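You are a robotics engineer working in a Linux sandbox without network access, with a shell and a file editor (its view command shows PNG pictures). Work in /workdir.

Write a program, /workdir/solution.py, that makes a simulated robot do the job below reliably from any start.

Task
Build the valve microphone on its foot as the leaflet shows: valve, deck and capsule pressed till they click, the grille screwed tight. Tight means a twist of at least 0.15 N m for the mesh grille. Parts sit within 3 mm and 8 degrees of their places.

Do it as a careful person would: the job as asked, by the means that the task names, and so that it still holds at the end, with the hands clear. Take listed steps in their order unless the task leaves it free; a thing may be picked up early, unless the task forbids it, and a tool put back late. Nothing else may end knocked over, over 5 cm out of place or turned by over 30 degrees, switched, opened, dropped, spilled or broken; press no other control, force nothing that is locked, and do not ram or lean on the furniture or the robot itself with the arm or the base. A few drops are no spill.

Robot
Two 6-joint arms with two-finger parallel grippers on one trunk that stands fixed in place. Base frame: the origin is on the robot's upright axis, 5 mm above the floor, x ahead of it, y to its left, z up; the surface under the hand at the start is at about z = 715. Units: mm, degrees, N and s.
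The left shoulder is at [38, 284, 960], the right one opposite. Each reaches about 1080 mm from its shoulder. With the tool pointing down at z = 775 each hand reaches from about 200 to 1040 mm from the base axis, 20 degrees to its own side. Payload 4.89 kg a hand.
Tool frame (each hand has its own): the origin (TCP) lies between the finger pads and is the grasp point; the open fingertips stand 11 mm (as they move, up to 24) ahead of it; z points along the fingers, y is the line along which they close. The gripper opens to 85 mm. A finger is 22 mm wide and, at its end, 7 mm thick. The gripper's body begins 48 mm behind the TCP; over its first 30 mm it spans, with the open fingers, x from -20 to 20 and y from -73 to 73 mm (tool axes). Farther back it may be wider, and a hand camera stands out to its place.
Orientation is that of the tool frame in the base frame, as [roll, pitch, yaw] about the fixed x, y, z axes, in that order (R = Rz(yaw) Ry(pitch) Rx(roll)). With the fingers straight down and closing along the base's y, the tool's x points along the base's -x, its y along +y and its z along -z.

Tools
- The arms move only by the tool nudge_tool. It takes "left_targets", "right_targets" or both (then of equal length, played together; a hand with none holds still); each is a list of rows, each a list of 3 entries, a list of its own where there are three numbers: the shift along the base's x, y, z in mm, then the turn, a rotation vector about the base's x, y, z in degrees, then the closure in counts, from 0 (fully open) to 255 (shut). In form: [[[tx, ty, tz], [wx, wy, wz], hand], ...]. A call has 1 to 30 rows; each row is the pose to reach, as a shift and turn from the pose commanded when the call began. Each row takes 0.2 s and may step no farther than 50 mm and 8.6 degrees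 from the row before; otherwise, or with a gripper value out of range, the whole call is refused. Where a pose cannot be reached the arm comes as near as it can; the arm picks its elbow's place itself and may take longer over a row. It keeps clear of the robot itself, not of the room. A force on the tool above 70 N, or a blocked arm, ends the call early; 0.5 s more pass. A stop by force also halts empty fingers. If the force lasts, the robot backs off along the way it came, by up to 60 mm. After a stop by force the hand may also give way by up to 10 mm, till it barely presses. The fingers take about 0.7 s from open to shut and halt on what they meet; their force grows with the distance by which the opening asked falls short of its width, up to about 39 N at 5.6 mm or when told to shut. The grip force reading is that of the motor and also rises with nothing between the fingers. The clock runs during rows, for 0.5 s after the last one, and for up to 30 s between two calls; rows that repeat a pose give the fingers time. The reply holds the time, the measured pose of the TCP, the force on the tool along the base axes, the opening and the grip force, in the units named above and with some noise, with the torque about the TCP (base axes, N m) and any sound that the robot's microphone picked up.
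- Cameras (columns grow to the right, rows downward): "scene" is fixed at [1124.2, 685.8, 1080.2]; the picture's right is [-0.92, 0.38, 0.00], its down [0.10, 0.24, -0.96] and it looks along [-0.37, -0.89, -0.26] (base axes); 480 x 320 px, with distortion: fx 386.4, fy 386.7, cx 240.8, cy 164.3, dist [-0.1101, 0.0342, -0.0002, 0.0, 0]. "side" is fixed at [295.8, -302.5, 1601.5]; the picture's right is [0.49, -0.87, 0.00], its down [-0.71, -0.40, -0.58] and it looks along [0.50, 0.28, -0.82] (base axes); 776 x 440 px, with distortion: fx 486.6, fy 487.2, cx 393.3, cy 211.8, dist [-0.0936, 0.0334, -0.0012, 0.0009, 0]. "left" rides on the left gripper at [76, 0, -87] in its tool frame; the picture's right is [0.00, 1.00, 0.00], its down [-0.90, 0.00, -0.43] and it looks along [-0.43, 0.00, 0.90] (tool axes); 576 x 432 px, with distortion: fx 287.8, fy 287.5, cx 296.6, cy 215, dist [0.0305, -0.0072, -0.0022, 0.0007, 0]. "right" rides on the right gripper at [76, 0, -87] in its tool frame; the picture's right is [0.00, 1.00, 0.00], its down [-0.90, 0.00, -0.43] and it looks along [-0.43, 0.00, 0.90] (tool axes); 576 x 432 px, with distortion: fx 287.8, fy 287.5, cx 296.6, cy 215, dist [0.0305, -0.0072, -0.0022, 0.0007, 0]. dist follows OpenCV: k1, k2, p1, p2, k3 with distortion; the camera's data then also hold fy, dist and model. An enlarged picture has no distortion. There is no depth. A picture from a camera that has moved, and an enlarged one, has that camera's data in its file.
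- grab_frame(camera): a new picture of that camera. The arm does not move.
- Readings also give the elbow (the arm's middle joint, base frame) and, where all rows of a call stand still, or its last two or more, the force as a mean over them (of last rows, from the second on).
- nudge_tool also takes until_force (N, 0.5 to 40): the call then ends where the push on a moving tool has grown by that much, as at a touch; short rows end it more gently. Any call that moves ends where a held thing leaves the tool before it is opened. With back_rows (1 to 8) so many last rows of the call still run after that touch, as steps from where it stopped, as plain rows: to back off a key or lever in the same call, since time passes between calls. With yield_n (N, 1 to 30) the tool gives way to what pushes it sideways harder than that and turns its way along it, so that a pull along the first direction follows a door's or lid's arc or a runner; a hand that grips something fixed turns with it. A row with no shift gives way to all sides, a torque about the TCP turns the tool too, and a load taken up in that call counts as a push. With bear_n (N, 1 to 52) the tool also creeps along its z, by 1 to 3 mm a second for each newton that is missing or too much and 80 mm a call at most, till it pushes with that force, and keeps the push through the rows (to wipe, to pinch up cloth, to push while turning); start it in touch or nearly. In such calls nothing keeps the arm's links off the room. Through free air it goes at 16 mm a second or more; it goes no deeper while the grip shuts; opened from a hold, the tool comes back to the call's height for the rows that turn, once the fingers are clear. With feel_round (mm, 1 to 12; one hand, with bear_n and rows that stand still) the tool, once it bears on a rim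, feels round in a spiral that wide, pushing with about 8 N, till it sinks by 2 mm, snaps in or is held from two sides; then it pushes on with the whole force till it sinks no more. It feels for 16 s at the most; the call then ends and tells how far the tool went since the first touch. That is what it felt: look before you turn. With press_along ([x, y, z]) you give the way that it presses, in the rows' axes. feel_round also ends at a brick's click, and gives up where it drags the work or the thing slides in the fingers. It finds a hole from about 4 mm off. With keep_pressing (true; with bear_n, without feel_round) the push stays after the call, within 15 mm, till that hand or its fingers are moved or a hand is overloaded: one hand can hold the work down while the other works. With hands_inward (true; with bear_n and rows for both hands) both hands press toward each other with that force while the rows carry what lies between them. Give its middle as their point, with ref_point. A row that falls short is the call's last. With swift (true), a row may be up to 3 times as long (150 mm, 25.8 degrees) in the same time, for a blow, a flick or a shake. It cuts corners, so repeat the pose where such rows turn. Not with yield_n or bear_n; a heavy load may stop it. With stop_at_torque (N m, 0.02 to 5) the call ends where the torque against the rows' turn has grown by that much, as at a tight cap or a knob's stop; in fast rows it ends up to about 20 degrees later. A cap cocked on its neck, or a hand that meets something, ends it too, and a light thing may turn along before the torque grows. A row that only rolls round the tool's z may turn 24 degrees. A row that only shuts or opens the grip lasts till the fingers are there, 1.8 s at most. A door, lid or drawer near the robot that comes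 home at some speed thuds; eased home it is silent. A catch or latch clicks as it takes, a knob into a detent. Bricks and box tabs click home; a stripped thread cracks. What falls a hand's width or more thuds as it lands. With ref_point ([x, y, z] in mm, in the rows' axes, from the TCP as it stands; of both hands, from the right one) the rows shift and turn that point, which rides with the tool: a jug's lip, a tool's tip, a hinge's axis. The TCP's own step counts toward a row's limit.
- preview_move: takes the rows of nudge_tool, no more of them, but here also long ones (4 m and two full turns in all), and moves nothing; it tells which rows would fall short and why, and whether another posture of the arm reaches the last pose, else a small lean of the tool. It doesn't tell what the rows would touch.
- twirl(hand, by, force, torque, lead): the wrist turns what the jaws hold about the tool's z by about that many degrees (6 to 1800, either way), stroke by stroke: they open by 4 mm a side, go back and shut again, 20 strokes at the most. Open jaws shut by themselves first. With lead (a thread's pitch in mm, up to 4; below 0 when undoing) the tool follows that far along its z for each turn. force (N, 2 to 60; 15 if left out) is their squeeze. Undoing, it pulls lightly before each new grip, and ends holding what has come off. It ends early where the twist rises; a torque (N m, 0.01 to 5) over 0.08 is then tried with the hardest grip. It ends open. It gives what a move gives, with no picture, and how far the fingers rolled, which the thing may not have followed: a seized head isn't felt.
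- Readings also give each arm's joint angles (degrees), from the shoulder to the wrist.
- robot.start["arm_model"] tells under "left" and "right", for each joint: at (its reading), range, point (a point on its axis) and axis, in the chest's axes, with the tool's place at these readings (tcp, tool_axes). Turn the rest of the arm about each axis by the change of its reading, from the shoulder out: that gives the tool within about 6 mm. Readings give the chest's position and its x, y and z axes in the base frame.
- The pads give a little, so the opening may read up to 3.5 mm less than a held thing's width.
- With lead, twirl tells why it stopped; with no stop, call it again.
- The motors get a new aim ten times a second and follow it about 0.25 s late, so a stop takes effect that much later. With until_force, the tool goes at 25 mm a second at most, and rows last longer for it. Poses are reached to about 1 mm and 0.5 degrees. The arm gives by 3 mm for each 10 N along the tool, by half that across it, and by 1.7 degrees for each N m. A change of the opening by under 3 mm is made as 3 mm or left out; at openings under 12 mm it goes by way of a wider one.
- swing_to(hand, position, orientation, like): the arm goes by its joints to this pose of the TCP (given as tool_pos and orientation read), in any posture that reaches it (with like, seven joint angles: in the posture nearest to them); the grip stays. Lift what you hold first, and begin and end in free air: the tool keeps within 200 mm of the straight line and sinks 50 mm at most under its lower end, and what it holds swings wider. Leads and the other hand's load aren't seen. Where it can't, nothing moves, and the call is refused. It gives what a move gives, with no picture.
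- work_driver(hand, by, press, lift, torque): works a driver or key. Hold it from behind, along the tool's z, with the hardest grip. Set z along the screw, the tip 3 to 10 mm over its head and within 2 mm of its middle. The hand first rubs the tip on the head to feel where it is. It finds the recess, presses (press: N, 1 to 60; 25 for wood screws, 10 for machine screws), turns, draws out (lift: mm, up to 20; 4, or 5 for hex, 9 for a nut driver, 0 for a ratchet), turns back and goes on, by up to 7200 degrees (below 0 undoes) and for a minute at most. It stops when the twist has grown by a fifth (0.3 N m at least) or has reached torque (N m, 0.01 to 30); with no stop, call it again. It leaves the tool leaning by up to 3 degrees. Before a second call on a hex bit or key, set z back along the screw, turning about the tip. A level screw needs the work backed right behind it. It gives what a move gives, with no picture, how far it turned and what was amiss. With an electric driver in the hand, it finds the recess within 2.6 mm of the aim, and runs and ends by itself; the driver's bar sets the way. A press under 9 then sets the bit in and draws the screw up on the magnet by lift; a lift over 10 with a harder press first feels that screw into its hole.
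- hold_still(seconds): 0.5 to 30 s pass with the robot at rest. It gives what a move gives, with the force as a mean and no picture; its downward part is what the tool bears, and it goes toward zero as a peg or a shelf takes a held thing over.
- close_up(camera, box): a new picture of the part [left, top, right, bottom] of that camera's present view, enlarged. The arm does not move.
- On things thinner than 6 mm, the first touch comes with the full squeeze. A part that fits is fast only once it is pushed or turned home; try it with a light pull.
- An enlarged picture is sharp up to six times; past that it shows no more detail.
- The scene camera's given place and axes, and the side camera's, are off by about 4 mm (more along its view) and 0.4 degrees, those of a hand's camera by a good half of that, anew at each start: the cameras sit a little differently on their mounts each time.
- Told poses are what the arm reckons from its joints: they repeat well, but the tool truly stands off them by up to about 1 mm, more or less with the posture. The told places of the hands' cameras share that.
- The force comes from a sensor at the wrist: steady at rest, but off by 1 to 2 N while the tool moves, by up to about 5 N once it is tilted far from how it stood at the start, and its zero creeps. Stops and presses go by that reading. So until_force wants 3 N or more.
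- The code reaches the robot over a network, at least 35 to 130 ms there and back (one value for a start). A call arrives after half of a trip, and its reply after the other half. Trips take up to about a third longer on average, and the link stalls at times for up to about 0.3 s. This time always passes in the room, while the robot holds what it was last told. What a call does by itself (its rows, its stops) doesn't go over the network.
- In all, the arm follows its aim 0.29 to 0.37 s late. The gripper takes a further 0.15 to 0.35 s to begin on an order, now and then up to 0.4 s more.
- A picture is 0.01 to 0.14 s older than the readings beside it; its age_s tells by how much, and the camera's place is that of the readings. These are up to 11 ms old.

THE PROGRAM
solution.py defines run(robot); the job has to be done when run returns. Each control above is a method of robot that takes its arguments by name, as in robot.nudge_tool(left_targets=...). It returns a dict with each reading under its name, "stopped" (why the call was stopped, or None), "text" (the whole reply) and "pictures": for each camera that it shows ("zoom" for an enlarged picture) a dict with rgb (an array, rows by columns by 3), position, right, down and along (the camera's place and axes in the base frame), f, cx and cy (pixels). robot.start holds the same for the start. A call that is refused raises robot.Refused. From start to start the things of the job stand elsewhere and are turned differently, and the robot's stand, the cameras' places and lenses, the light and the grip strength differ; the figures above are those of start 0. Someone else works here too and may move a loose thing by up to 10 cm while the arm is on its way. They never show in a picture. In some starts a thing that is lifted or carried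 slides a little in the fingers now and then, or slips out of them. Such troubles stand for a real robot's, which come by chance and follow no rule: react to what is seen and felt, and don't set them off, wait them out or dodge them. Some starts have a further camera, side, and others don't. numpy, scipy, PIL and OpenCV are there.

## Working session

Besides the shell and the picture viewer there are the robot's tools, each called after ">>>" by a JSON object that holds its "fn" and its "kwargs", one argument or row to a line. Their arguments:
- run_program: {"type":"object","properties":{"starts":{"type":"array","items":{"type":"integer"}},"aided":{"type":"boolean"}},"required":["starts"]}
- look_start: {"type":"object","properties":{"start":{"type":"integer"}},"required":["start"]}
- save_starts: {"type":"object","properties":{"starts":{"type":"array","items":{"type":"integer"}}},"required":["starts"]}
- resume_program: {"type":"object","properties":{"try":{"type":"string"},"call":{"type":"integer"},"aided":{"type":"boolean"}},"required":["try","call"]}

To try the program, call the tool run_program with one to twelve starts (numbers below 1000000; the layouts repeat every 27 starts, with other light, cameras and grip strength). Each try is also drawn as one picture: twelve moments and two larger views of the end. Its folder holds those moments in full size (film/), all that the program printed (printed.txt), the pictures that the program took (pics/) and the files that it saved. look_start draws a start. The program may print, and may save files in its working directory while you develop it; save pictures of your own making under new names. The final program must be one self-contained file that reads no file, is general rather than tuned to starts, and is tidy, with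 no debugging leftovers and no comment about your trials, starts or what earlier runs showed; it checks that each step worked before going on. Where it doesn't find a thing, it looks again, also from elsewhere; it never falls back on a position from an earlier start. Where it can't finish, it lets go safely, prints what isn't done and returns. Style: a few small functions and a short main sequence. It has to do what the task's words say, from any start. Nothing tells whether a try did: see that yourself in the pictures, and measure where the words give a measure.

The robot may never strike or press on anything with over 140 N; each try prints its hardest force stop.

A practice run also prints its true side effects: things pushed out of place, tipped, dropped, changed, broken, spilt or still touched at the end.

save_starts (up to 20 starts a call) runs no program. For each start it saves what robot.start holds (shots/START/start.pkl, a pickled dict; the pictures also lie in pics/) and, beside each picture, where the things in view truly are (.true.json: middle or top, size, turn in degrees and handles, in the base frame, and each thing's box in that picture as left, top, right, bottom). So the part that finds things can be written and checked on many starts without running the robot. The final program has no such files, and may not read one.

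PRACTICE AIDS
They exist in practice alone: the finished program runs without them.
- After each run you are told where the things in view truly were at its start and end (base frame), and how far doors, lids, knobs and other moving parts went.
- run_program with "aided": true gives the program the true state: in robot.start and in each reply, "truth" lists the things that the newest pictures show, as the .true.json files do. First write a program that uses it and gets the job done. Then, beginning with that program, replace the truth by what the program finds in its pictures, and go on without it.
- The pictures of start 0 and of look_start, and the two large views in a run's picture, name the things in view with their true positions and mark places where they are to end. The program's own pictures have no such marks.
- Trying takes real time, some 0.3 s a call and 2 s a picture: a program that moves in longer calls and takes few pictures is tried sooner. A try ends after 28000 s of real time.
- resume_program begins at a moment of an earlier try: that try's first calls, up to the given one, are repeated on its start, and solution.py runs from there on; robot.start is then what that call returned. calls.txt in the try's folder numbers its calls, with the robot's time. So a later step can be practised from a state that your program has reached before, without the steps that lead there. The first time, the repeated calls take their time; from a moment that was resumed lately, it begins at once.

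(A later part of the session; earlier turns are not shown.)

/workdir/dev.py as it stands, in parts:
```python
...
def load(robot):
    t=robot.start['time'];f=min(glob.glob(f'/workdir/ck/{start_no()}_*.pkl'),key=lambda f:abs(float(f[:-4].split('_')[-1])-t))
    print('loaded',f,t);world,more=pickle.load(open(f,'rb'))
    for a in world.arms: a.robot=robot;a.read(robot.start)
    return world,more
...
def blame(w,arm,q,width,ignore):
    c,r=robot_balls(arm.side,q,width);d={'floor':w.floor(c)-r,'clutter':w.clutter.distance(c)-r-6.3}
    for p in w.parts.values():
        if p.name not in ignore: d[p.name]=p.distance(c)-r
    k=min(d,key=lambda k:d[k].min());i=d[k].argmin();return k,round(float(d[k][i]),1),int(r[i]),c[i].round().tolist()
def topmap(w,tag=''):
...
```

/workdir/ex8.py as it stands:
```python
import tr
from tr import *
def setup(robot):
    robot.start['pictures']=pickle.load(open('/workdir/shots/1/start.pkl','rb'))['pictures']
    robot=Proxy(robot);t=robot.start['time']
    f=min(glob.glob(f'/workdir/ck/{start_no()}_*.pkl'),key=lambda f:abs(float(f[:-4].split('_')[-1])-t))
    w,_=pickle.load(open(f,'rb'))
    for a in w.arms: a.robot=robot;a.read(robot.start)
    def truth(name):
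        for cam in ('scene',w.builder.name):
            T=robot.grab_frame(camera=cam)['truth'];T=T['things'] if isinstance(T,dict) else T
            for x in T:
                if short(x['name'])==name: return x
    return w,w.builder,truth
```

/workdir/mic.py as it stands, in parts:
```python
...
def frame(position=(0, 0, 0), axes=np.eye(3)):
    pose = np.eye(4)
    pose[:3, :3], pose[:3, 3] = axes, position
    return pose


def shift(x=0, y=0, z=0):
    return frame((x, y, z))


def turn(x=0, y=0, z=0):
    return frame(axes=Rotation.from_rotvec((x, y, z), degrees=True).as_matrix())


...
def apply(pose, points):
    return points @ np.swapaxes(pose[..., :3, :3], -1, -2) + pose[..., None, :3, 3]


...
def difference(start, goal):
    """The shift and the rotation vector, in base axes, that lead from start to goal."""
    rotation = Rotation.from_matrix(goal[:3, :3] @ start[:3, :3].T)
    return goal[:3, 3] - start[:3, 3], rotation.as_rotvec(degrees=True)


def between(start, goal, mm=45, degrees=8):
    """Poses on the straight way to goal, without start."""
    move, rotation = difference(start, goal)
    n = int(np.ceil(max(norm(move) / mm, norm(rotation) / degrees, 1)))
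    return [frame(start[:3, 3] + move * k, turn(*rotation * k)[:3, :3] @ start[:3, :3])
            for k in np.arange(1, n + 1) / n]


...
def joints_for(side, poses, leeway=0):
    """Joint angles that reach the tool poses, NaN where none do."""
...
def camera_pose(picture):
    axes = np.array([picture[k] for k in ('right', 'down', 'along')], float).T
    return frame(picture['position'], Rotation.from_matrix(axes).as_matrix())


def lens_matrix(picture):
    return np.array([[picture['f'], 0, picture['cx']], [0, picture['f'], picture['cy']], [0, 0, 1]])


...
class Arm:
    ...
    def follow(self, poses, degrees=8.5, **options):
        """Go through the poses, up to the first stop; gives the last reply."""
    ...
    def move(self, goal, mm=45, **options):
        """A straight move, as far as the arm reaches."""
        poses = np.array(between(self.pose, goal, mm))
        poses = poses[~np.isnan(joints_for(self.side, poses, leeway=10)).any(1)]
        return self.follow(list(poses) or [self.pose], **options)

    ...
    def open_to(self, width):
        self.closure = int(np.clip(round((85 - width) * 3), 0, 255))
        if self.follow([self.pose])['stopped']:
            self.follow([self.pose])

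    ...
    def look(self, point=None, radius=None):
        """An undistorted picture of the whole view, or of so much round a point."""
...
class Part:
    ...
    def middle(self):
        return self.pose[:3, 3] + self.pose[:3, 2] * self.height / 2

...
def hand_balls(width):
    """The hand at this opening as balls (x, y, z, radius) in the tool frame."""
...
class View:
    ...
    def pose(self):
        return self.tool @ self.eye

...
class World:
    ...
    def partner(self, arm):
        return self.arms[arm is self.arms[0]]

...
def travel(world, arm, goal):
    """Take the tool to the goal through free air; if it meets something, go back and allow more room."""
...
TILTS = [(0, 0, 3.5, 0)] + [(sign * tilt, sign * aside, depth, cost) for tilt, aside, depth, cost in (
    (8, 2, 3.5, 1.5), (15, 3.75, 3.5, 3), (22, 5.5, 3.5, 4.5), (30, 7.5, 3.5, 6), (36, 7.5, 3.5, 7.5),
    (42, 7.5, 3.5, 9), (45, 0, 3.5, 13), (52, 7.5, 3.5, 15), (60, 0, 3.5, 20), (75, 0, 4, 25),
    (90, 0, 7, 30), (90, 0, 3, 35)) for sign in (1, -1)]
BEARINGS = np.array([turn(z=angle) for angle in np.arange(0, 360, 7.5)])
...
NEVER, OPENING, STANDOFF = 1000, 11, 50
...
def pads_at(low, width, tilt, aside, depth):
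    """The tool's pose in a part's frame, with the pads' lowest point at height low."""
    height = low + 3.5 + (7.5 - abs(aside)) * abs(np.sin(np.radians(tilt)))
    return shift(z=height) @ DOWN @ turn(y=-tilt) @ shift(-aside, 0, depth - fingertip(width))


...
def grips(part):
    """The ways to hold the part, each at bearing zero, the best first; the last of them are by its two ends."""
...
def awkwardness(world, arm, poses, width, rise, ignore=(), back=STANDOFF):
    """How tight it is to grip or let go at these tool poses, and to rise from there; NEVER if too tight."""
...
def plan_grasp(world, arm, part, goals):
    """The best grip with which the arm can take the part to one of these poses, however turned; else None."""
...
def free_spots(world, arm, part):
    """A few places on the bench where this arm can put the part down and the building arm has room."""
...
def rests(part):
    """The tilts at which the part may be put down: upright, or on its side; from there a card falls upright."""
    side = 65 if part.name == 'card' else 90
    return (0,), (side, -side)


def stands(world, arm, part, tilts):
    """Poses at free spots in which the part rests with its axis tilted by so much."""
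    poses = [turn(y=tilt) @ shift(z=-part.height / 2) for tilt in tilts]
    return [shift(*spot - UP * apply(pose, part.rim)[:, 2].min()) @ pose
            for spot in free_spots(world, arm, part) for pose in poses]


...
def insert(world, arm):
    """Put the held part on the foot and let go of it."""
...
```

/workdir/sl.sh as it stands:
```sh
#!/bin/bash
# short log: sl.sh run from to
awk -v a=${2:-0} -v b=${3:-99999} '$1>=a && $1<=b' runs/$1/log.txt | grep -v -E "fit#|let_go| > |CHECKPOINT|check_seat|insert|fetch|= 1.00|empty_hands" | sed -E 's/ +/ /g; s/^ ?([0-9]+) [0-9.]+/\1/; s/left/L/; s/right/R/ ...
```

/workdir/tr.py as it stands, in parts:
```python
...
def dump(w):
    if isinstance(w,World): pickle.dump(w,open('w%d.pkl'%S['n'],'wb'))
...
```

View /workdir/v/m1.png

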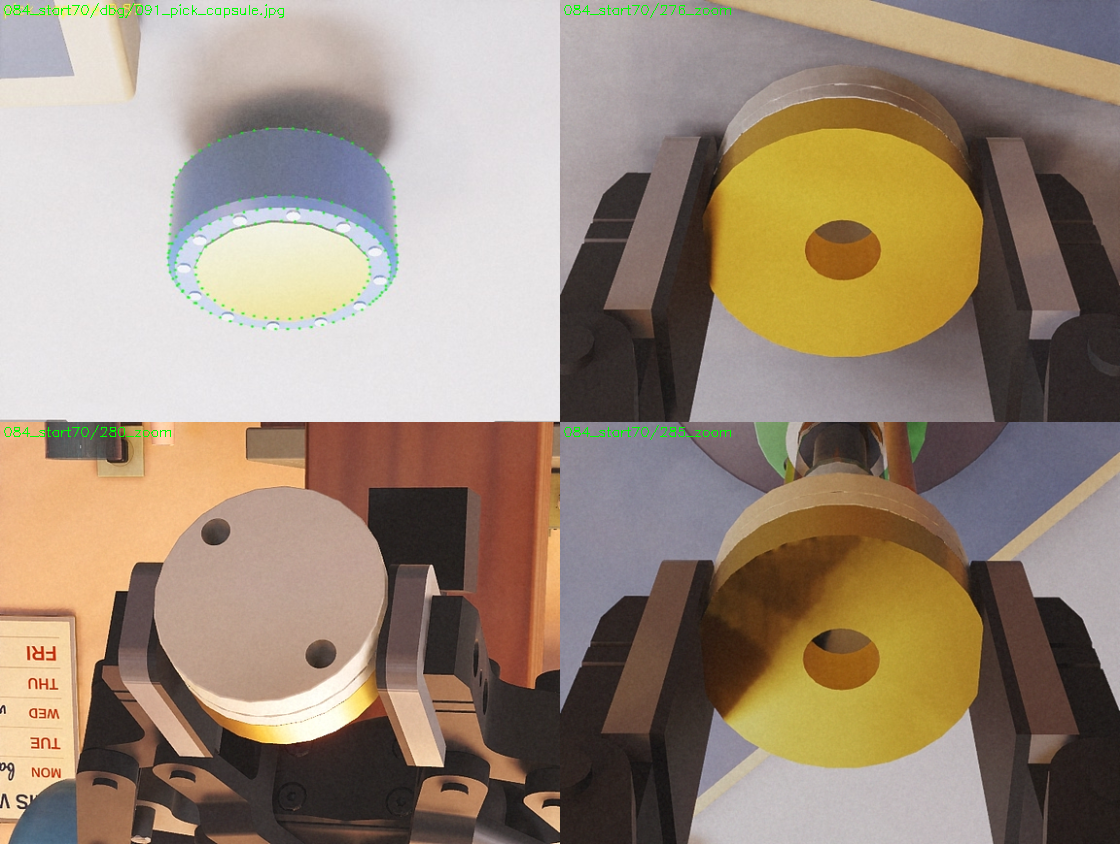

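```bash
cd /workdir && cat > t34.py <<'EOF'
from dev import *
import sys
w=pickle.load(open(sys.argv[1],'rb'));p=w.parts[sys.argv[2]]
print(p.pose,p.middle,w.table,w.builder.name,w.board[0][:3,3])
cv2.imwrite('v/m1.png',topmap(w))
al=copy.copy(w);al.arms=[]
for arm in w.arms:
    C=collections.Counter();ok=[]
    for g in grips(p):
        poses=p.pose@BEARINGS@g.pose
        a=awkwardness(al,arm,poses,g.width,45,[p.name])
        if a.min()<NEVER: ok.append((round(g.cost+a.min()),round(g.cost)))
        q=joints_for(arm.side,poses)
        for k in np.where(~np.isnan(q).any(1))[0][::3]:
            b=blame(w,arm,q[k],g.width+11,[p.name]);C[(b[0],b[2]) if b[1]<1.5 else 'free']+=1
    print(arm.name,sorted(ok)[:6],len(ok),C.most_common(6))
    print([s.round() for s in free_spots(al,arm,p)])
    for t in rests(p): print(t,plan_grasp(al,arm,p,stands(al,arm,p,t)))
EOF
python3 t34.py runs/084_start70/w354.pkl capsule; cat src/p5_plan.py
```

```text
[[   0.05   -0.99   -0.1  1051.22]
 [   0.82   -0.02    0.57  -52.02]
 [  -0.57   -0.11    0.82  732.87]
 [   0.      0.      0.      1.  ]] [1050.3   -46.73  740.5 ] 729.6335804725861 right [ 805.9  -276.65  741.62]
left [] 0 []
[array([ 667., -192.,  742.]), array([ 647., -272.,  742.]), array([ 567., -252.,  730.])]
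(0,) None
(90, -90) None
right [] 0 [(('floor', 46), 10), (('foot', 46), 8), (('foot', 44), 4)]
[array([ 667., -192.,  742.]), array([ 647., -272.,  742.]), array([ 967., -312.,  742.])]
(0,) None
(90, -90) None


# ---------------------------------------------------------------- keeping clear

LINK_RADII = (56, 61, 44, 46, 46, 46)
MAST_PLACE, MAST_RADIUS = (-55, 0), 25
BOARD_THICKNESS = 12


def robot_balls(side, joints, width, load=None):
    """Centres and radii of the balls that make up an arm, with the points of a load in its tool frame."""
    poses, links = chain(side, joints)
    hand = hand_balls(round(width))
    if load is not None:
        hand = np.vstack([hand, np.c_[load, np.zeros(len(load))]])
    centres, radii = [apply(poses, hand[:, :3])], [hand[:, 3]]
    for ends, radius, count in zip(links, LINK_RADII, (12, 4, 15, 6, 5, 5)):
        centres.append(np.linspace(*ends, count, axis=-2))
        radii.append(np.full(count, radius))
    return np.concatenate(centres, -2), np.concatenate(radii)


def thinned(radii):
    """The indices of all large balls, and of some of the small ones."""
    return np.flatnonzero((radii > 12) | (np.arange(len(radii)) % 7 == 0))


class World:
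    """What is known of the bench: its height, the board, the parts and whatever else stands there."""

    def __init__(self, arms):
        self.arms, self.parts, self.scans, self.mishaps, self.uses = arms, {}, [], [], collections.Counter()
        self.table, self.board, self.clutter, self.margin = 850, None, None, 0
        self.builder = self.size = self.ground = None

    @property
    def foot(self):
        return self.parts['foot']

    @property
    def to_do(self):
        return list(SEATS)[len(self.foot.built) if self.parts else 0:]

    def partner(self, arm):
        return self.arms[arm is self.arms[0]]

    def others(self, part):
        """The other parts, beginning with the foot."""
        return [other for other in self.parts.values() if other.name != part.name]

    def beyond_board(self, points):
        pose, half = self.board
        return norm(np.maximum(abs(apply(inv(pose), points)[..., :2]) - half, 0), axis=-1)

    def level(self, points):
        """The height of the table or the board under the points."""
        return self.table + BOARD_THICKNESS * (self.beyond_board(points) == 0)

    def floor(self, points):
        """Distance from the table top and the board."""
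        height = points[..., 2] - self.table
        if self.board is None:
            return height
        beyond, above = self.beyond_board(points), height - BOARD_THICKNESS
        return np.minimum(height, np.where(above > 0, np.hypot(beyond, above), np.where(beyond > 0, beyond, above)))

    def clearance(self, arm, joints, width=None, ignore=()):
        """The least distance from the arm and its load, at these joint angles, to anything else.

        With a width it is the room for close work with that opening: the load is left out, and
        distances count the more, the better the thing's place is known.
        """
        reachable, close = ~np.isnan(joints).any(-1), width is not None
        width, load = (width, None) if close else (arm.width, arm.load)
        centres, radii = robot_balls(arm.side, joints[reachable], width, load)
        exact, rough = (np.where(radii < 4, 5, 2), 0.4) if close else (np.ones(len(radii)), 1)
        gaps = (self.floor(centres) - radii) * exact
        gaps = np.minimum(gaps, norm(centres[..., :2] - MAST_PLACE, axis=-1) - MAST_RADIUS - radii)
        if self.clutter:
            gaps = np.minimum(gaps, (self.clutter.distance(centres) - radii - self.margin) * rough - close)
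        for part in self.parts.values():
            if part.name not in ignore and part is not arm.part:
                near = np.nonzero(norm(centres - part.middle, axis=-1) < part.reach + radii + 30)
                gap = (part.distance(centres[near]) - radii[near[1]]) * (exact[near[1]] if part.name == 'foot' else 1)
                gaps[near] = np.minimum(gaps[near], gap)
        for other in self.arms:
            if other is not arm and other.name not in ignore:
                theirs, sizes = robot_balls(other.side, other.joints, other.width, other.load)
                theirs, sizes = theirs[thinned(sizes)], sizes[thinned(sizes)]
                for k in thinned(radii):
                    gaps[:, k] = np.minimum(gaps[:, k], (cdist(centres[:, k], theirs) - sizes).min(1) - radii[k] - 40)
        result = np.full(reachable.shape, -99.0)
        result[reachable] = gaps.min(-1)
        return result


def joint_line(start, goal):
    return np.linspace(start, goal, int(abs(goal - start) @ (1, 1, 0.7, 0.4, 0.4, 0.2) / 2) + 2)


def detour(arm, pose, k, random):
    """The k-th try at a pose by which to leave or reach this one: above it, anywhere round it, or drawn in."""
    if k <= 5:
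        return shift(z=40 * k) @ pose
    out = (pose[:3, 3] - arm_base(arm.side)) * (1, 1, 0)
    move = random.normal(size=3) * 12 * (k % 10) if k % 3 else unit(out) * random.uniform(260, 450) - out
    return shift(*move + UP * random.uniform(0, 200)) @ pose


def route(world, arm, goal):
    """Joint angles along a clear way to the goal pose: straight, or over things, or by a detour."""
    start, end = arm.joints, joints_for(arm.side, goal, leeway=4)
    if np.isnan(end).any():
        raise NoWay('a pose is out of reach')
    margins = world.clearance(arm, np.array([start, end])) - 1
    random = np.random.default_rng(0)
    for k in range(300):
        detours = [detour(arm, pose, k, random) for pose in (arm.pose, goal)]
        corners = [start, *(q for q in joints_for(arm.side, np.array(detours)) if k and not np.isnan(q).any()), end]
        way = np.vstack([joint_line(a, b) for a, b in zip(corners, corners[1:])])
        gained = 1.3 * np.arange(len(way))
        wanted = np.minimum(20 - k / 22, np.minimum(margins[0] + gained, margins[1] + gained[::-1]))
        if all((world.clearance(arm, way[::n]) > wanted[::n]).all() for n in (7, 1)):
            return way
    raise NoWay('no clear way for the %s arm' % arm.name)


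def travel(world, arm, goal):
    """Take the tool to the goal through free air; if it meets something, go back and allow more room."""
    way = route(world, arm, goal)
    fine = chain(arm.side, np.vstack([np.linspace(a, b, 4)[1:] for a, b in zip(way, way[1:])]))[0]
    rows = [arm.pose]
    for pose, following in zip(fine, fine[1:]):
        move, rotation = difference(rows[-1], following)
        if norm(move) > 42 or norm(rotation) > 8:
            rows.append(pose)
    reply = arm.follow(rows[1:] + [goal, goal])
    if re.search('blocked|force', reply['stopped'] or ''):
        reached = np.argmin([norm(np.concatenate(difference(row, arm.pose))) for row in rows])
        arm.follow(rows[max(reached - 1, 0)::-1])
        world.margin += 10
    unhindered(reply)


def visit(world, arm, poses):
    """Go to each of the poses to which there is a way."""
    for pose in poses:
        with contextlib.suppress(NoWay):
            travel(world, arm, pose)
            yield pose


def viewpoints(world, arm, point, distances, count, pitches=(-12, 0, 12), leans=(0, 12, 24, 36), room=35):
    """Tool poses from which the hand's camera sees the point, from sides that differ as much as they can."""
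    sideways = unit(np.cross(point - arm_base(arm.side), UP))
    fan = [turn(z=angle)[:3, :3] @ sideways * lean for lean in leans for angle in (0, 50, -50)[:3 if lean > 20 else 1]]
    axes = (np.array([turn(*lean) for lean in fan])[:, None, None]
            @ np.array([turn(z=yaw) for yaw in range(-135, 136, 15)])[:, None]
            @ np.array([turn(y=-pitch) @ DOWN for pitch in pitches])).reshape(-1, 4, 4)
    sight = arm.eye[:3, :3] @ unit(np.array([0, -0.2, 1]))
    poses = np.vstack([shift(*point) @ axes @ shift(*-arm.eye[:3, 3] - d * sight) for d in distances])
    ways = poses[:, :3, :3] @ sight
    usable = (ways[:, 2] < -0.8) | (min(pitches) > 45)
    usable[usable] = world.clearance(arm, joints_for(arm.side, poses[usable])) > room
    poses, ways, chosen = poses[usable], ways[usable], []
    marks = np.c_[ways, 0.25 * poses[:, :3, 0]]
    gaps = 1 - norm(ways - ways.sum(0) / max(len(ways), 1), axis=1)
    for _ in range(min(count, len(poses))):
        distance = norm(marks - marks[gaps.argmax()], axis=1)
        chosen.append(poses[gaps.argmax()])
        gaps = distance if len(chosen) == 1 else np.minimum(gaps, distance)
    return chosen
```

View /workdir/v/m1.png

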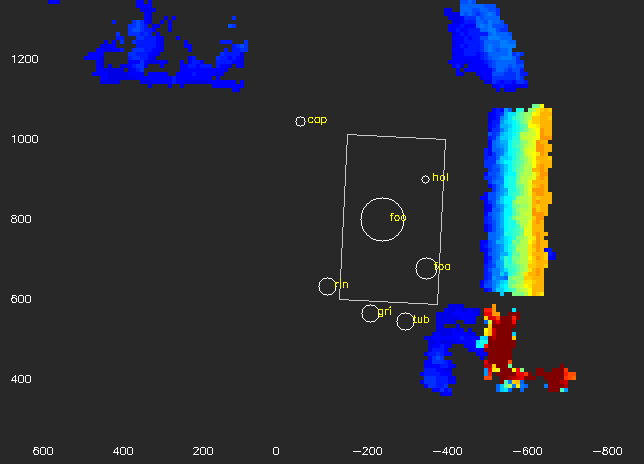

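```bash
cd /workdir && cat > t35.py <<'EOF'
from dev import *
import sys
w=pickle.load(open(sys.argv[1],'rb'));p=w.parts[sys.argv[2]]
al=copy.copy(w);al.arms=[]
for arm in w.arms:
  for *t,c in TILTS:
    poses=shift(*p.middle)@BEARINGS@pads_at(-4,2*p.radius,*t)
    a=awkwardness(al,arm,poses,2*p.radius,45,[p.name])
    if a.min()<NEVER: print(arm.name,t,a.min().round(),(a<NEVER).sum())
w=pickle.load(open('runs/084_start70/w275.pkl','rb'));print(w.parts['capsule'].middle,w.builder.width,w.builder.pose)
EOF
python3 t35.py runs/084_start70/w354.pkl capsule; cat src/p2_shapes.py | sed -n '60,160p'; grep -h -E "!!" runs/0[678]*/log.txt | sed -E 's/^ *[0-9]+ +[0-9.]+ +//' | sort | uniq -c | sort -rn | head -40
```

```text
[1042.93 -151.53  739.59] 0.0 [[  -0.86    0.11    0.5  1039.6 ]
 [   0.1     0.99   -0.06 -150.2 ]
 [  -0.5     0.     -0.87  772.3 ]
 [   0.      0.      0.      1.  ]]

    def distance(self, points):
        """From the surface, below zero inside; the field holds it at four places to the millimetre."""
        z = (points[..., 2] - self.low) * 4 + 0.5
        r = np.sqrt((points[..., 0] - self.x) ** 2 + (points[..., 1] - self.y) ** 2) * 4 + 0.5
        row, column = np.clip(z, 0, self.field.shape[0] - 1), np.minimum(r, self.field.shape[1] - 1)
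        return self.field[row.astype(int), column.astype(int)] + np.sqrt((z - row) ** 2 + (r - column) ** 2) / 4

    def sweep(self, rows):
        """Points and directions from rows of radius, height, angle and the rates at which these change."""
        r, z, a, dr, dz, around = np.reshape(rows, (-1, 6)).T
        cos, sin = np.cos(a), np.sin(a)
        return np.stack([np.transpose([self.x + r * cos, self.y + r * sin, z]),
                         unit(np.transpose([dr * cos - around * sin, dr * sin + around * cos, dz]))], 1)

    def outline(self, eye):
        """Points and directions along the sharp edges, and along the contour as seen from eye."""
        rows = []
        distance, facing = np.hypot(eye[0] - self.x, eye[1] - self.y), np.arctan2(eye[1] - self.y, eye[0] - self.x)
        for (r, z, _), (dr, dz, _) in zip(self.profile.tolist(), np.diff(self.profile, axis=0).tolist()):
            if dz > 1.5 and abs(r + dr / dz * (eye[2] - z)) < distance:
                aside, n = np.arccos((r + dr / dz * (eye[2] - z)) / distance), min(int(dz / 1.5) + 1, 30)
                rows += [(r + (k + 0.5) / n * dr, z + (k + 0.5) / n * dz, facing + a, dr, dz, 0)
                         for a in (aside, -aside) for k in range(n)]
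        return np.vstack([self.circles, self.sweep(rows)])


class Part:
    """A thing of the job: its shape, and its pose (under its middle, z along its axis) once that is known."""

    def __init__(self, name, size, pose=None, built=()):
        self.name, self.size, self.pose, self.swell = name, size, pose, 0
        self.built, self.spin_known, self.handled = built, False, False
        self.bodies = [Lathe(*body, size) for body in BODIES[name]]
        self.bodies += [Lathe(*body, size, SEATS[other][0]) for other in built for body in BODIES[other]]
        corners = np.vstack([body.profile[:, :2] for body in self.bodies])
        self.radius, self.height = corners.max(0)
        self.reach = np.hypot(self.radius, self.height / 2)
        self.rim = np.array([(r * np.cos(a), r * np.sin(a), z) for r, z in self.bodies[0].profile[:, :2] if r
                             for a in np.arange(16) * np.pi / 8])

    @property
    def middle(self):
        return self.pose[:3, 3] + self.pose[:3, 2] * self.height / 2

    def distance(self, points):
        local = apply(inv(self.pose), points)
        return np.min([body.distance(local) for body in self.bodies], 0)

    def hides(self, points, eye):
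        """Which points the part hides from eye; both are given in its own frame."""
        way = unit(eye - points)
        nearest = dot(UP * self.height / 2 - points, way)
        depth = np.linspace(np.maximum(nearest - self.reach, 0.7), np.maximum(nearest + self.reach, 0.7),
                            int(self.reach) + 10)
        ray = points + depth[..., None] * way
        return np.any([(body.distance(ray) < -0.2).any(0) for body in self.bodies if body.opaque], 0)

    def edges(self, eye, most):
        """At most so many points on the edges that show from eye, all in the part's own frame.

        Holes and studs count only once it is known how the part is turned about its axis.
        """
        edges = np.vstack([body.outline(eye) for body in self.bodies if body.opaque or not body.x or self.spin_known])
        edges = edges[::len(edges) // most + 1]
        return edges[~self.hides(edges[:, 0], eye)]


def pad_edges(side):
    """Edges of a fully open finger's pad that its camera sees, in the tool frame."""
    lines = np.array([[(-10.69, 42.5, 6), (-10.69, 42.5, -22)], [(-6, 42.5, 11), (6, 42.5, 11)],
                      [(9.7, 44, 9.72), (9.7, 49, 9.72)], [(10.69, 49.42, 6), (10.69, 49.42, -24)],
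                      [(10.69, 44.38, 6), (10.69, 44.38, -24)], [(10.69, 44.5, -25.89), (10.69, 49, -25.89)]])
    return np.array([(a + k * (b - a), unit(b - a)) for a, b in lines * (1, side, 1) for k in np.linspace(0, 1, 14)])


@functools.lru_cache(maxsize=None)
def hand_balls(width):
    """The hand at this opening as balls (x, y, z, radius) in the tool frame."""
    half, tip = width / 2, fingertip(width)
    knuckle = 54 + width / 8
    bars = [(7.5, (half + 3.5, tip - 3.5), (half + 3.5, tip - 34), 3.5),
            (5.5, (half + 6, tip - 11), (half + 6, tip - 36), 5.7),
            (8, (half + 10, tip - 42), (half + 10, tip - 42), 7.5),
            (14, (half + 7, tip - 46), (13, -72), 6.5),
            (5, (half + 16, tip - 45), (knuckle, -52), 10.5),
            (5, (knuckle, -52), (knuckle - 5, -78), 11),
            (5, (knuckle - 5, -78), (30, -80), 11),
            (14, (3, -55), (14, -55), 7)]
    balls = [(x, side * y, z, r) for wide, a, b, r in bars for side in (1, -1)
             for x in np.linspace(-wide, wide, int(2 * wide / r / 1.3) + 2)
             for y, z in np.linspace(a, b, int(norm(np.subtract(a, b)) / r / 1.1) + 1)]
    body = [(0, 0, -80, 26), (0, 0, -103, 40), (0, 0, -130, 44), (45, 0, -118, 12), (60, 0, -110, 12)]
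    camera = [(x, y, z, 14) for x, z in ((73, -100), (86, -94)) for y in (-4, 4)]
    return np.array(balls + body + camera)
      7 !! Trouble the deck came loose under the grille
      5 !! Lost the foam slipped out of the fingers
      5 !! Lost the can cannot be gripped where it seems to be
      4 !! Trouble stopped in row 1 (left hand): the held thing left the tool; the commanded pose is now the measured one
      4 !! Lost the fingers missed the capsule
      4 !! Lost the can slipped out of the fingers
      3 !! Trouble the foot was not found again
      3 !! Lost the fingers missed the can
      3 !! Lost the capsule cannot be gripped where it seems to be
      3 !! Lost the can is not where it was
      2 !! Lost the tube slipped out of the fingers
      2 !! Lost the grille cannot be gripped where it seems to be
      2 !! Lost the deck has been moved
      2 !! Lost the card has been moved
      1 !! Trouble the card does not go into its place
      1 !! Trouble stopped in row 10 (left hand): the force on the tool changed by as much as was asked; the commanded pose now lies on the row's line, as far along as the tool got
      1 !! NoWay the card cannot be put there with this grip
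      1 !! Lost the tube is not where it was
      1 !! Lost the ring has been moved
      1 !! Lost the ring does not sit in the fingers as it should
      1 !! Lost the grille slipped out of the fingers
      1 !! Lost the foam is not on the foot
      1 !! Lost the foam does not sit in the fingers as it should
      1 !! Lost the fingers missed the grille
      1 !! Lost the deck slipped out of the fingers
      1 !! Lost the card slipped out of the fingers
      1 !! Lost the capsule has been moved
      1 !! Lost the can has been moved
```

```bash
cd /workdir && for f in $(grep -l -E "fingers missed the (can|caps)|has been moved" runs/0[5678]*/log.txt); do echo "== $f"; grep -E -B4 "fingers missed the (can|caps)|has been moved" $f | grep -E "pick (l|r)|!!" | sed -E 's/ +/ /g' | paste -sd'|'; done; cat src/p6_find.py
```

```text
== runs/051_start3/log.txt
 131 167.5 pick left can grip(tilt 0 cost 5)| 135 180.8 !! Lost the can has been moved
== runs/051_start8/log.txt
 131 163.4 pick left can grip(tilt 30 cost 17)| 134 168.2 !! Lost the can has been moved
== runs/059_start13/log.txt
 162 239.1 pick right card grip(tilt 30 cost 15) 1.00| 165 244.5 !! Lost the card has been moved
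== runs/059_start5/log.txt
 263 426.5 pick left capsule grip(tilt 15 cost 11) 1.00| 266 433.8 !! Lost the capsule has been moved
== runs/066_start16/log.txt
 374 582.6 pick right capsule grip(tilt 30 cost 29) 1.00| 380 595.0 !! Lost the fingers missed the capsule
== runs/066_start18/log.txt
 283 465.5 pick left capsule grip(tilt 0 cost 7) 1.00| 289 477.4 !! Lost the fingers missed the capsule
== runs/071_start30/log.txt
 326 503.3 pick left ring grip(tilt 42 cost 24) 1.00| 329 510.1 fit#108 pick ring 1 0.00 [0. 0. 0.] [0. 0. 0.] sw -0.11| 329 510.1 !! Lost the ring has been moved
== runs/071_start31/log.txt
 330 475.5 pick right deck grip(tilt 22 cost 12) 1.00| 333 481.1 !! Lost the deck has been moved
== runs/071_start35/log.txt
 260 409.0 pick left deck grip(tilt 30 cost 14) 1.00| 263 414.5 !! Lost the deck has been moved
== runs/071_start41/log.txt
 329 555.0 pick left capsule grip(tilt 15 cost 11) 1.00| 332 562.3 !! Lost the capsule has been moved
== runs/071_start43/log.txt
 270 402.8 pick right capsule grip(tilt 30 cost 22) 1.00| 276 415.9 !! Lost the fingers missed the capsule
== runs/083_start54/log.txt
 157 215.9 pick left can grip(tilt 15 cost 11) 0.00| 163 229.6 !! Lost the fingers missed the can
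== runs/083_start62/log.txt
 154 208.8 pick left can grip(tilt 30 cost 17) 1.00| 160 219.8 !! Lost the fingers missed the can
== runs/083_start64/log.txt
 156 209.7 pick left can grip(tilt 36 cost 18) 1.00| 159 215.5 !! Lost the can has been moved
== runs/084_start61/log.txt
 186 271.0 pick left card grip(tilt 0 cost 6) 1.00| 190 282.8 !! Lost the card has been moved
== runs/084_start67/log.txt
 206 323.1 pick right card grip(tilt 30 cost 15) 1.00| 209 328.6 !! Lost the card has been moved
== runs/084_start70/log.txt
 269 433.5 pick right capsule grip(tilt 30 cost 22) 1.00| 275 447.3 !! Lost the fingers missed the capsule
== runs/084_start71/log.txt
 154 208.5 pick left can grip(tilt 36 cost 20) 1.00| 161 227.1 !! Lost the fingers missed the can


# ---------------------------------------------------------------- finding things

UPRIGHT = [turn()]
LEANING = [turn(z=angle) @ turn(y=tilt) for tilt in (15, 30, 162) for angle in range(0, 360, 45)]
TOPPLED = [turn(y=180)] + [turn(z=angle) @ turn(y=90) for angle in range(0, 360, 24)]

# Hue, how far it may be off, and the least and the most saturation.
COLOURS = {'can': (18, 18, 0.4, 1), 'card': (120, 45, 0.2, 1), 'capsule': (220, 25, 0.4, 1), 'deck': (42, 17, 0.25, 1),
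           'ring': (0, 16, 0.45, 1), 'foam': (22, 18, 0.55, 1), 'tube': (35, 25, 0.1, 0.6), 'grille': (25, 35, 0, 0.7),
           'valve': (0, 180, 0, 0.4), 'holder': (0, 180, 0, 0.4)}


def grid(half, spacing):
    """Level shifts in a square."""
    steps = np.arange(-half, half + 1e-6, spacing)
    return np.stack(np.meshgrid(steps, steps, [0]), -1).reshape(-1, 3)


def placed(part, pose):
    part = copy.copy(part)
    part.pose = pose
    return part


def slide(part, views, moves=np.zeros((1, 3)), hiders=()):
    """The part after the move with which it matches the views best.

    Its score tells how well its edges match on average, its evidence how many of them match.
    """
    total, count = np.zeros(len(moves)), 0
    for view in views:
        if view.shows(view.pixels(apply(inv(view.pose), part.middle[None])))[0]:
            edges = visible_edges(part, view, hiders, most=170 if len(moves) > 20 else 999)
            if len(edges) > 10:
                total, count = total + view.match(part.pose, edges, moves), count + len(edges)
    part = placed(part, shift(*moves[total.argmax()]) @ part.pose)
    part.score, part.evidence = total.max() / (count + 80), total.max() - 0.25 * count
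    return part


def best(parts, count):
    return sorted(parts, key=lambda part: -part.score)[:count]


def spun(part, views, hiders=(), angles=range(0, 180, 6)):
    """A part with two rods or holes, turned about its axis to match the views."""
    part = copy.copy(part)
    part.spin_known = True
    return max((slide(placed(part, part.pose @ turn(z=angle)), views, grid(1.5, 1.5), hiders)
                for angle in angles), key=lambda fit: fit.evidence)


def likely_feet(views, places):
    """Fits of the foot, of any size, near these places, the likeliest first."""
    moves, feet = np.vstack([grid(40, 3.2) + UP * z for z in (-5, 3)]), []
    for foot in best([slide(placed(foot, frame(place)), views, moves)
                      for foot in [Part('foot', size) for size in (0.94, 1, 1.06)] for place in places], 12):
        foot = spun(foot, views)
        locate(foot, views, [5, 5, 8, 0.1, 0.1, 8, 4], width=85, reaches=(4, 3, 2, 1.4, 1, 0.7))
        pose = foot.pose @ shift(z=-foot.swell * foot.height / 200)
        feet.append(slide(Part('foot', foot.size * (1 + foot.swell / 100), pose), views))
    return best([foot for foot in feet
                 if not any(norm(foot.middle - rival.middle) < 10 and rival.score > foot.score for rival in feet)], 6)


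def find_board(foot, views):
    """The pose of the middle of the board under the foot, and half its length and width."""
    distances = np.arange(70, 330)
    rim = np.array([((x, y, 0), (0, 1, 0)) for x in (-6, 0) for y in range(-80, 81, 5)], float)
    lines = np.array([sum(view.match(pose @ shift(150), rim, np.outer(distances - 150, pose[:3, 0])) for view in views)
                      for pose in (foot.pose @ turn(z=angle) for angle in range(360))]).reshape(4, 90, -1)
    angle = lines.max(2).sum(0).argmax()
    ahead, back = distances[lines[:, angle].argmax(1)].reshape(2, 2)
    half = (ahead + back) / 2
    return foot.pose @ turn(z=angle) @ shift(*(ahead - back) / 2) @ turn(z=90 * half.argmax()), np.sort(half)[::-1]


def hue_share(part, views):
    """How much of the part's surface shows the colour that it should have."""
    hue, tolerance, least, most = COLOURS[part.name]
    samples = []
    for view in views:
        pixels = view.pixels(apply(inv(view.pose) @ part.pose, part.rim * (0.9, 0.9, 0.96) + UP * 0.02 * part.height))
        u, v = pixels[view.shows(pixels)].astype(int).T
        samples += list(view.rgb[v, u])
    h, s, _ = cv2.cvtColor(np.float32([samples + [(0, 0, 0)]]) / 255, cv2.COLOR_RGB2HSV)[0].T
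    return np.mean((abs((h - hue + 180) % 360 - 180) <= tolerance) & (s >= least) & (s <= most))


def guesses(world, part, views, places, postures, moves):
    """For each place and posture, the best match of the part as it would rest nearby."""
    foot, others = world.foot, world.others(part)
    for place in places:
        spots = place + moves
        spots[:, 2] = world.level(spots) + 14 * (norm((spots - foot.middle)[:, :2], axis=1) < foot.radius)
        for other in others:
            spots = spots[norm((spots - other.middle)[:, :2], axis=1) > (25 if other is foot else other.radius + 5)]
        for posture in postures if len(spots) else ():
            pose = frame(axes=world.board[0][:3, :3]) @ posture @ shift(z=-part.height / 2)
            pose = shift(*place[:2], world.table - apply(pose, part.rim)[:, 2].min()) @ pose
            yield slide(placed(part, pose), views, spots - (*place[:2], world.table), others if len(places) < 5 else ())


def perched(world, part, views):
    """The best matches of the part over its seat: upright on the foot's axis, and cocked."""
    seat, middle, heights = seats(world, part)[0], shift(z=part.height / 2), np.outer(np.arange(0, 100, 1.5), UP)
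    around = (heights[:, None] + grid(9, 1.8)).reshape(-1, 3)
    cocked = [slide(placed(part, seat @ middle @ lean @ inv(middle)), views, around, [world.foot])
              for lean in LEANING[:8]]
    return [slide(placed(part, seat), views, heights, [world.foot]), *best(cocked, 1)]


def likeliest(world, part, views, places, postures):
    """Seek the part in these postures round the places, then in all postures where it seems to be."""
    rough = best(guesses(world, part, views, places, postures, grid(49, 2.8)), 3)
    near = [guess.middle for guess in rough if guess.score > 0.8 * rough[0].score] or places[:1]
    postures = UPRIGHT + LEANING + TOPPLED + [turn(z=12) @ posture for posture in TOPPLED[1:]]
    fits = best(guesses(world, part, views, near, postures, grid(16, 2)), 8)
    if part.name == world.to_do[0]:
        fits += perched(world, part, views)
    for fit in fits:
        locate(fit, views, [4, 4, 3, 8, 8, 0.01, 0.3], fit.pose[:3, :3], world.others(part), reaches=(2, 1.3, 0.8, 0.5))
    fits = [slide(fit, views, hiders=world.others(part)) for fit in fits]
    for fit in fits:
        fit.score += 0.3 * min(hue_share(fit, views), 0.4)
    return max(fits, key=lambda fit: (fit.score > best(fits, 1)[0].score - 0.04, fit.evidence))


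def recognise(world, names, views, places):
    """Seek these parts round the places, and enter those that are found."""
    for postures, enough in ((UPRIGHT, 0.55), (UPRIGHT + LEANING[8:16:2] + TOPPLED, 0.45)):
        def seek(name):
            return likeliest(world, Part(name, world.size), views, places, postures)
        fits = [seek(name) for name in names if name not in world.parts]
        while fits and best(fits, 1)[0].score > enough:
            fit, *fits = best(fits, len(fits))
            if any(norm((fit.middle - other.middle)[:2]) < other.radius for other in world.others(fit)[1:]):
                fits.append(seek(fit.name))
            else:
                world.parts[fit.name] = fit
```

```bash
cd /workdir; for r in 066_start16:370:480 071_start43:266:380 066_start18:280:390; do IFS=: read a b c <<< "$r"; echo "== $a"; ./sl.sh $a $b $c | cut -c1-600; ls runs/$a/*.pkl 2>/dev/null | xargs -n1 basename | paste -sd' '; done; ls runs/084_start70/pics | grep png | sed -n '100,175p' | paste -sd' '
```

```text
== 066_start16
374 pick R capsule 30/29 f1|380 !! Lost the fingers missed the capsule|384 find_parts|459 ===== capsule|459 examine R capsule|464 pick R capsule -52/36 f1|473 lower R
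w247.pkl w380.pkl
== 071_start43
270 pick R capsule 30/22 f1|276 !! Lost the fingers missed the capsule|280 find_parts|355 ===== capsule|355 examine R capsule|362 pick R capsule 45/31 f1|370 lower R
w276.pkl w586.pkl
== 066_start18
283 pick L capsule 0/7 f1|289 !! Lost the fingers missed the capsule|293 find_parts|369 ===== capsule|369 examine L capsule|375 pick L capsule 127/38 f0|382 set_down L|387 examine L capsule
w170.pkl w289.pkl w382.pkl
213_zoom.png 214_zoom.png 220_zoom.png 221_zoom.png 226_zoom.png 229_zoom.png 232_zoom.png 237_zoom.png 241_zoom.png 242_zoom.png 244_zoom.png 245_zoom.png 251_zoom.png 260_zoom.png 264_zoom.png 267_zoom.png 272_zoom.png 276_zoom.png 280_zoom.png 285_zoom.png 286_zoom.png 288_zoom.png 289_zoom.png 294_zoom.png 295_zoom.png 299_zoom.png 303_zoom.png 306_zoom.png 317_zoom.png 318_zoom.png 319_zoom.png 320_zoom.png 321_zoom.png 322_zoom.png 323_zoom.png 325_zoom.png 326_zoom.png 327_zoom.png 328_zoom.png 329_zoom.png 330_zoom.png 331_zoom.png 334_zoom.png 335_zoom.png 336_zoom.png 337_zoom.png 338_zoom.png 339_zoom.png 340_zoom.png 343_zoom.png 344_zoom.png 345_zoom.png 346_zoom.png 347_zoom.png 348_zoom.png 349_zoom.png 351_zoom.png 352_zoom.png 353_zoom.png 354_zoom.png 355_zoom.png 356_zoom.png 357_zoom.png 359_zoom.png 360_zoom.png 361_zoom.png 362_zoom.png 363_zoom.png 364_zoom.png 365_zoom.png 368_zoom.png 369_zoom.png 370_zoom.png 371_zoom.png 372_zoom.png 373_zoom.png
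```

```bash
cd /workdir && cat > solution.py <<'EOF'
import sys;sys.path.insert(0,'/workdir')
from ex8 import *
def run(robot):
    w,arm,truth=setup(robot)
    t=truth('capsule');print(t,arm.pose[:3,3],arm.width)
    robot.grab_frame(camera=arm.name)
    for wd in (arm.width-4,arm.width-8,arm.width-12,0):
        arm.open_to(wd);t=truth('capsule');print(arm.width,t['centre'],t['tilt'])
EOF
```

```text
(no output)
```

>>> {"fn": "resume_program", "kwargs": {
  "try": "084_start70",
  "call": 274,
  "aided": true
}}

```text
start 70: the program ran to its end; ended at 452 s after 10 calls; force stops 0; side effects: vm deck is still touched; vm capsule is still touched; picture: runs/087_start70/film.png
truly, at the start (base frame, mm): transformer can middle [966.0, -395.0, 751.0], turned -92.0 degrees; round circuit card middle [1040.0, -278.0, 735.0], turned -41.0 degrees; trim ring middle [640.0, -114.0, 733.0], turned 122.0 degrees; body tube middle [551.0, -308.0, 751.0], turned -93.0 degrees; foam windscreen middle [683.0, -360.0, 765.0], turned -173.0 degrees; miniature valve middle [910.0, -257.0, 762.0], turned 177.0 degrees; capsule deck middle [852.0, -129.0, 737.0], turned -121.0 degrees; microphone capsule middle [1043.0, -151.0, 738.0], turned -12.0 degrees; mesh grille middle [572.0, -222.0, 753.0], turned 169.0 degrees; coiled lead middle [397.0, -620.0, 1138.0], turned -93.0 degrees; yellow duster middle [477.0, -415.0, 746.0], its own corners [[383.0, -411.0, 729.0], [489.0, -402.0, 729.0], [569.0, -487.0, 729.0], [392.0, -476.0, 729.0]], 30% lying open
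truly, at the end (base frame, mm): transformer can middle [808.0, -251.0, 799.0], turned -16.0 degrees; round circuit card middle [808.0, -251.0, 817.0], turned -3.0 degrees; trim ring middle [640.0, -114.0, 733.0], turned 122.0 degrees; body tube middle [551.0, -308.0, 751.0], turned -93.0 degrees; foam windscreen middle [683.0, -360.0, 765.0], turned -173.0 degrees; miniature valve middle [808.0, -251.0, 835.0], turned -150.0 degrees; capsule deck middle [807.0, -251.0, 873.0], turned 176.0 degrees; microphone capsule middle [1043.0, -151.0, 738.0], turned -12.0 degrees; mesh grille middle [572.0, -222.0, 753.0], turned 169.0 degrees; capsule holder middle [904.0, -359.0, 745.0], turned 177.0 degrees; microphone foot middle [807.0, -251.0, 805.0], turned 177.0 degrees; microphone job board middle [806.0, -277.0, 734.0], turned 177.0 degrees; teal t-shirt middle [1245.0, -518.0, 754.0], its own corners (two of the hem, then the upper outer ends) [[1187.0, -621.0, 730.0], [1287.0, -532.0, 730.0], [1257.0, -527.0, 735.0], [1154.0, -557.0, 729.0]], the middle of its top edge [1264.0, -453.0, 733.0], 22% lying open
{'name': 'microphone capsule', 'centre': [1043.0, -151.0, 738.0], 'size': [29.0, 29.0, 19.0], 'yaw': -12.0, 'tilt': 0, 'foot_top_z': [728.0, 747.0]} [1040.9 -150.8  773. ] 40.0
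36.0 [1043.0, -151.0, 738.0] 0
31.9 [1043.0, -151.0, 738.0] 0
28.8 [1043.0, -151.0, 738.0] 0
28.5 [1043.0, -151.0, 738.0] 0
```

```bash
cd /workdir && cat > t35.py <<'EOF'
from dev import *
for f,n in (('084_start70/w275','capsule'),('071_start43/w276','capsule'),('066_start16/w380','capsule'),('066_start18/w289','capsule'),('083_start54/w163','can'),('083_start62/w160','can'),('084_start71/w161','can')):
    w=pickle.load(open('runs/%s.pkl'%f,'rb'));p=w.parts[n];a=min(w.arms,key=lambda a:norm(a.pose[:3,3]-p.middle))
    wd=2*p.radius;b=hand_balls(round(wd));c=apply(a.pose,b[:,:3]);low=(c[:,2]-b[:,3]).min()
    print(f,p.middle,p.pose[2,2].round(2),a.pose[:3,3],a.width,a.joints,'low over bottom %.1f'%(low-apply(p.pose,p.rim)[:,2].min()),'in tool',apply(inv(a.pose),p.middle[None]))
EOF
python3 t35.py; grep -h "^ *27[345]" runs/084_start70/calls.txt
```

```text
084_start70/w275 [1042.93 -151.53  739.59] 1.0 [1039.6 -150.2  772.3] 0.0 [  9.72  83.73  16.95 129.6   82.04  14.24] low over bottom 16.7 in tool [[13.3  -0.99 30.08]]
071_start43/w276 [1042.66 -151.67  737.39] 1.0 [1041.2 -154.4  776.9] 0.0 [  9.7   82.88  18.72 131.62  81.09  15.18] low over bottom 23.6 in tool [[19.55  2.84 34.36]]
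066_start16/w380 [1042.69 -150.92  737.66] 1.0 [1041.2 -151.2  773.2] 0.0 [  9.87  83.81  17.16 130.69  81.13  15.45] low over bottom 19.6 in tool [[17.02  0.38 31.24]]
066_start18/w289 [851.68 366.65 734.05] 1.0 [851.4 367.2 757.4] 0.0 [ -5.92  54.97  66.42 121.17  90.05  76.17] low over bottom 8.6 in tool [[ 0.46 -0.44 23.35]]
083_start54/w163 [973.89 111.74 725.17] 1.0 [972.2 111.9 754.8] 0.0 [ 10.73  77.1   26.38 118.18  89.74   0.22] low over bottom 15.8 in tool [[ 5.89  0.05 29.09]]
083_start62/w160 [ 863.99 -213.94  724.54] 1.0 [ 860.8 -210.9  753.3] 0.0 [ 28.93  83.17  21.02 133.26  97.3  -12.87] low over bottom 13.5 in tool [[10.51  0.01 27.13]]
084_start71/w161 [ 846.84 -113.66  734.95] 1.0 [ 847.1 -107.   764.2] 0.0 [ 17.01  73.84  36.34 119.5  125.24 -74.12] low over bottom 16.1 in tool [[11.95  0.21 27.51]]
273 442.6 s nudge_tool
274 445.6 s nudge_tool
275 447.3 s nudge_tool
```

```bash
cd /workdir && cat > solution.py <<'EOF'
import sys;sys.path.insert(0,'/workdir')
from ex8 import *
def run(robot):
    w,arm,truth=setup(robot);arm.closure=135
    print(robot.start['text'][:300],robot.start['stopped'])
    goal=arm.pose@shift(z=50);print('goal',goal[:3,3],joints_for(arm.side,goal,20),'at',arm.pose[:3,3],arm.joints)
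    def show(r): print(r['time'],(arm.pose-goal)[:3,3],difference(arm.pose,goal)[1],r['right_joint angles'],r['stopped'],re.findall('.*(?:short|reach).*',r['text']))
    show(arm.move(goal@shift(z=-25),until_force=8))
    for k in range(4): show(arm.move(goal,mm=2.5,until_force=6))
    t=truth('capsule');print(t['centre'],t['tilt'])
    show(arm.move(goal@shift(z=-25)))
    show(arm.follow(between(arm.pose,goal,2.5)+[goal]*6,until_force=6))
    show(arm.move(goal@shift(z=-25)))
    show(arm.move(goal,mm=5,until_force=6))
EOF
```

```text
(no output)
```

>>> {"fn": "resume_program", "kwargs": {
  "try": "084_start70",
  "call": 271,
  "aided": true
}}

```text
start 70: the program ran to its end; ended at 458 s after 10 calls; force stops 0; side effects: vm deck is still touched; picture: runs/088_start70/film.png
truly, at the start (base frame, mm): transformer can middle [966.0, -395.0, 751.0], turned -92.0 degrees; round circuit card middle [1040.0, -278.0, 735.0], turned -41.0 degrees; trim ring middle [640.0, -114.0, 733.0], turned 122.0 degrees; body tube middle [551.0, -308.0, 751.0], turned -93.0 degrees; foam windscreen middle [683.0, -360.0, 765.0], turned -173.0 degrees; miniature valve middle [910.0, -257.0, 762.0], turned 177.0 degrees; capsule deck middle [852.0, -129.0, 737.0], turned -121.0 degrees; microphone capsule middle [1043.0, -151.0, 738.0], turned -12.0 degrees; mesh grille middle [572.0, -222.0, 753.0], turned 169.0 degrees; coiled lead middle [397.0, -620.0, 1138.0], turned -93.0 degrees; yellow duster middle [477.0, -415.0, 746.0], its own corners [[383.0, -411.0, 729.0], [489.0, -402.0, 729.0], [569.0, -487.0, 729.0], [392.0, -476.0, 729.0]], 30% lying open
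truly, at the end (base frame, mm): transformer can middle [807.0, -253.0, 799.0], turned -18.0 degrees; round circuit card middle [807.0, -253.0, 817.0], turned -6.0 degrees; trim ring middle [640.0, -114.0, 733.0], turned 122.0 degrees; body tube middle [551.0, -308.0, 751.0], turned -93.0 degrees; foam windscreen middle [683.0, -360.0, 765.0], turned -173.0 degrees; miniature valve middle [807.0, -253.0, 835.0], turned -153.0 degrees; capsule deck middle [807.0, -253.0, 873.0], turned 173.0 degrees; microphone capsule middle [1043.0, -151.0, 738.0], turned -12.0 degrees; mesh grille middle [572.0, -222.0, 753.0], turned 169.0 degrees; capsule holder middle [904.0, -359.0, 745.0], turned 177.0 degrees; microphone foot middle [807.0, -253.0, 805.0], turned 174.0 degrees; microphone job board middle [806.0, -276.0, 734.0], turned 177.0 degrees; teal t-shirt middle [1245.0, -518.0, 754.0], its own corners (two of the hem, then the upper outer ends) [[1187.0, -621.0, 730.0], [1287.0, -532.0, 730.0], [1257.0, -527.0, 735.0], [1154.0, -557.0, 729.0]], the middle of its top edge [1264.0, -453.0, 733.0], 22% lying open
time: 440.6
left_tool_pos: [480.1, 299.8, 1100.4]
left_orientation: [180.0, 0.0, -179.8]
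left_contact_force: [0.3, -0.3, 1.0]
left_wrist_torque: [0.05, 0.04, 0.0]
left_width: 85.2
left_finger_force: 0.1
left_joint angles: [-1.9, -10.1, 0.0, 105.4, 95.3, 90.0, -1.7]
left_elbow: [-14.1, 411.0, 1377.9] None
goal [1039.05 -151.31  763.86] [  9.7   84.19  17.25 130.32  81.91  14.14] at [1014.3 -148.4  807.2] [ 10.16  73.74  32.59 135.16  81.69  14.55]
442.5 [-12.95   1.31  21.54] [ 0.09 -0.01 -0.05] [9.9, 78.2, 0.0, 26.6, 133.6, 98.2, 14.2] None []
445.5 [ 1.75 -0.19  9.04] [-0.02  0.61 -0.05] [9.7, 84.0, 0.0, 16.7, 130.1, 98.1, 14.1] None []
447.1 [1.55 1.31 9.14] [-0.45  0.66 -0.  ] [9.6, 84.1, 0.0, 16.5, 130.2, 97.8, 14.3] None []
448.5 [ 3.75 -0.39  9.44] [-0.17  0.82  0.05] [9.6, 84.2, 0.0, 16.3, 130.2, 98.1, 14.1] stopped in row 4 (right hand): the arm was blocked (forearm on something outside); the commanded pose is now the measured one []
450.2 [ 1.85 -0.99  6.94] [-0.15  0.22  0.2 ] [9.6, 84.3, 0.0, 16.2, 129.6, 98.0, 14.3] None []
[1043.0, -151.0, 738.0] 0
451.4 [-14.65   2.21  11.54] [ 0.06 -0.21 -0.35] [10.0, 78.7, 0.0, 27.0, 134.3, 98.1, 14.0] None []
454.9 [ 1.15 -0.49  7.84] [0.28 0.17 0.25] [9.7, 84.4, 0.0, 15.7, 129.1, 98.5, 14.3] None []
456.0 [-13.45   2.21  14.64] [-0.1  -0.09 -0.25] [9.9, 78.7, 0.0, 26.6, 134.1, 98.0, 14.2] None []
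457.7 [ 1.25 -0.39  7.64] [-0.34  0.04  0.4 ] [9.6, 84.3, 0.0, 16.0, 129.2, 97.9, 14.5] None []
```

```bash
cd /workdir && cat > solution.py <<'EOF'
import sys;sys.path.insert(0,'/workdir')
from ex8 import *
def run(robot):
    w,arm,truth=setup(robot);arm.closure=135;o=w.partner(arm);out=[]
    pt=np.array([830,-260,910.])
    for pos,yaw,tilt in (((800,120,900),-90,75),((620,60,900),-60,75)):
        try:
            travel(w,o,frame(pos)@turn(z=yaw)@turn(y=-tilt)@DOWN)
            out.append(o.look(pt,190))
        except Trouble as e: print(e)
    pickle.dump((out,arm.joints),open('views.pkl','wb'))
    p=robot.grab_frame(camera='scene')['pictures']['scene'];s=lens_matrix(p)@apply(inv(camera_pose(p)),pt[None])[0];u,v=s[:2]/s[2]
    robot.close_up(camera='scene',box=[int(u-75),int(v-50),int(u+75),int(v+50)])
EOF
```

```text
(no output)
```

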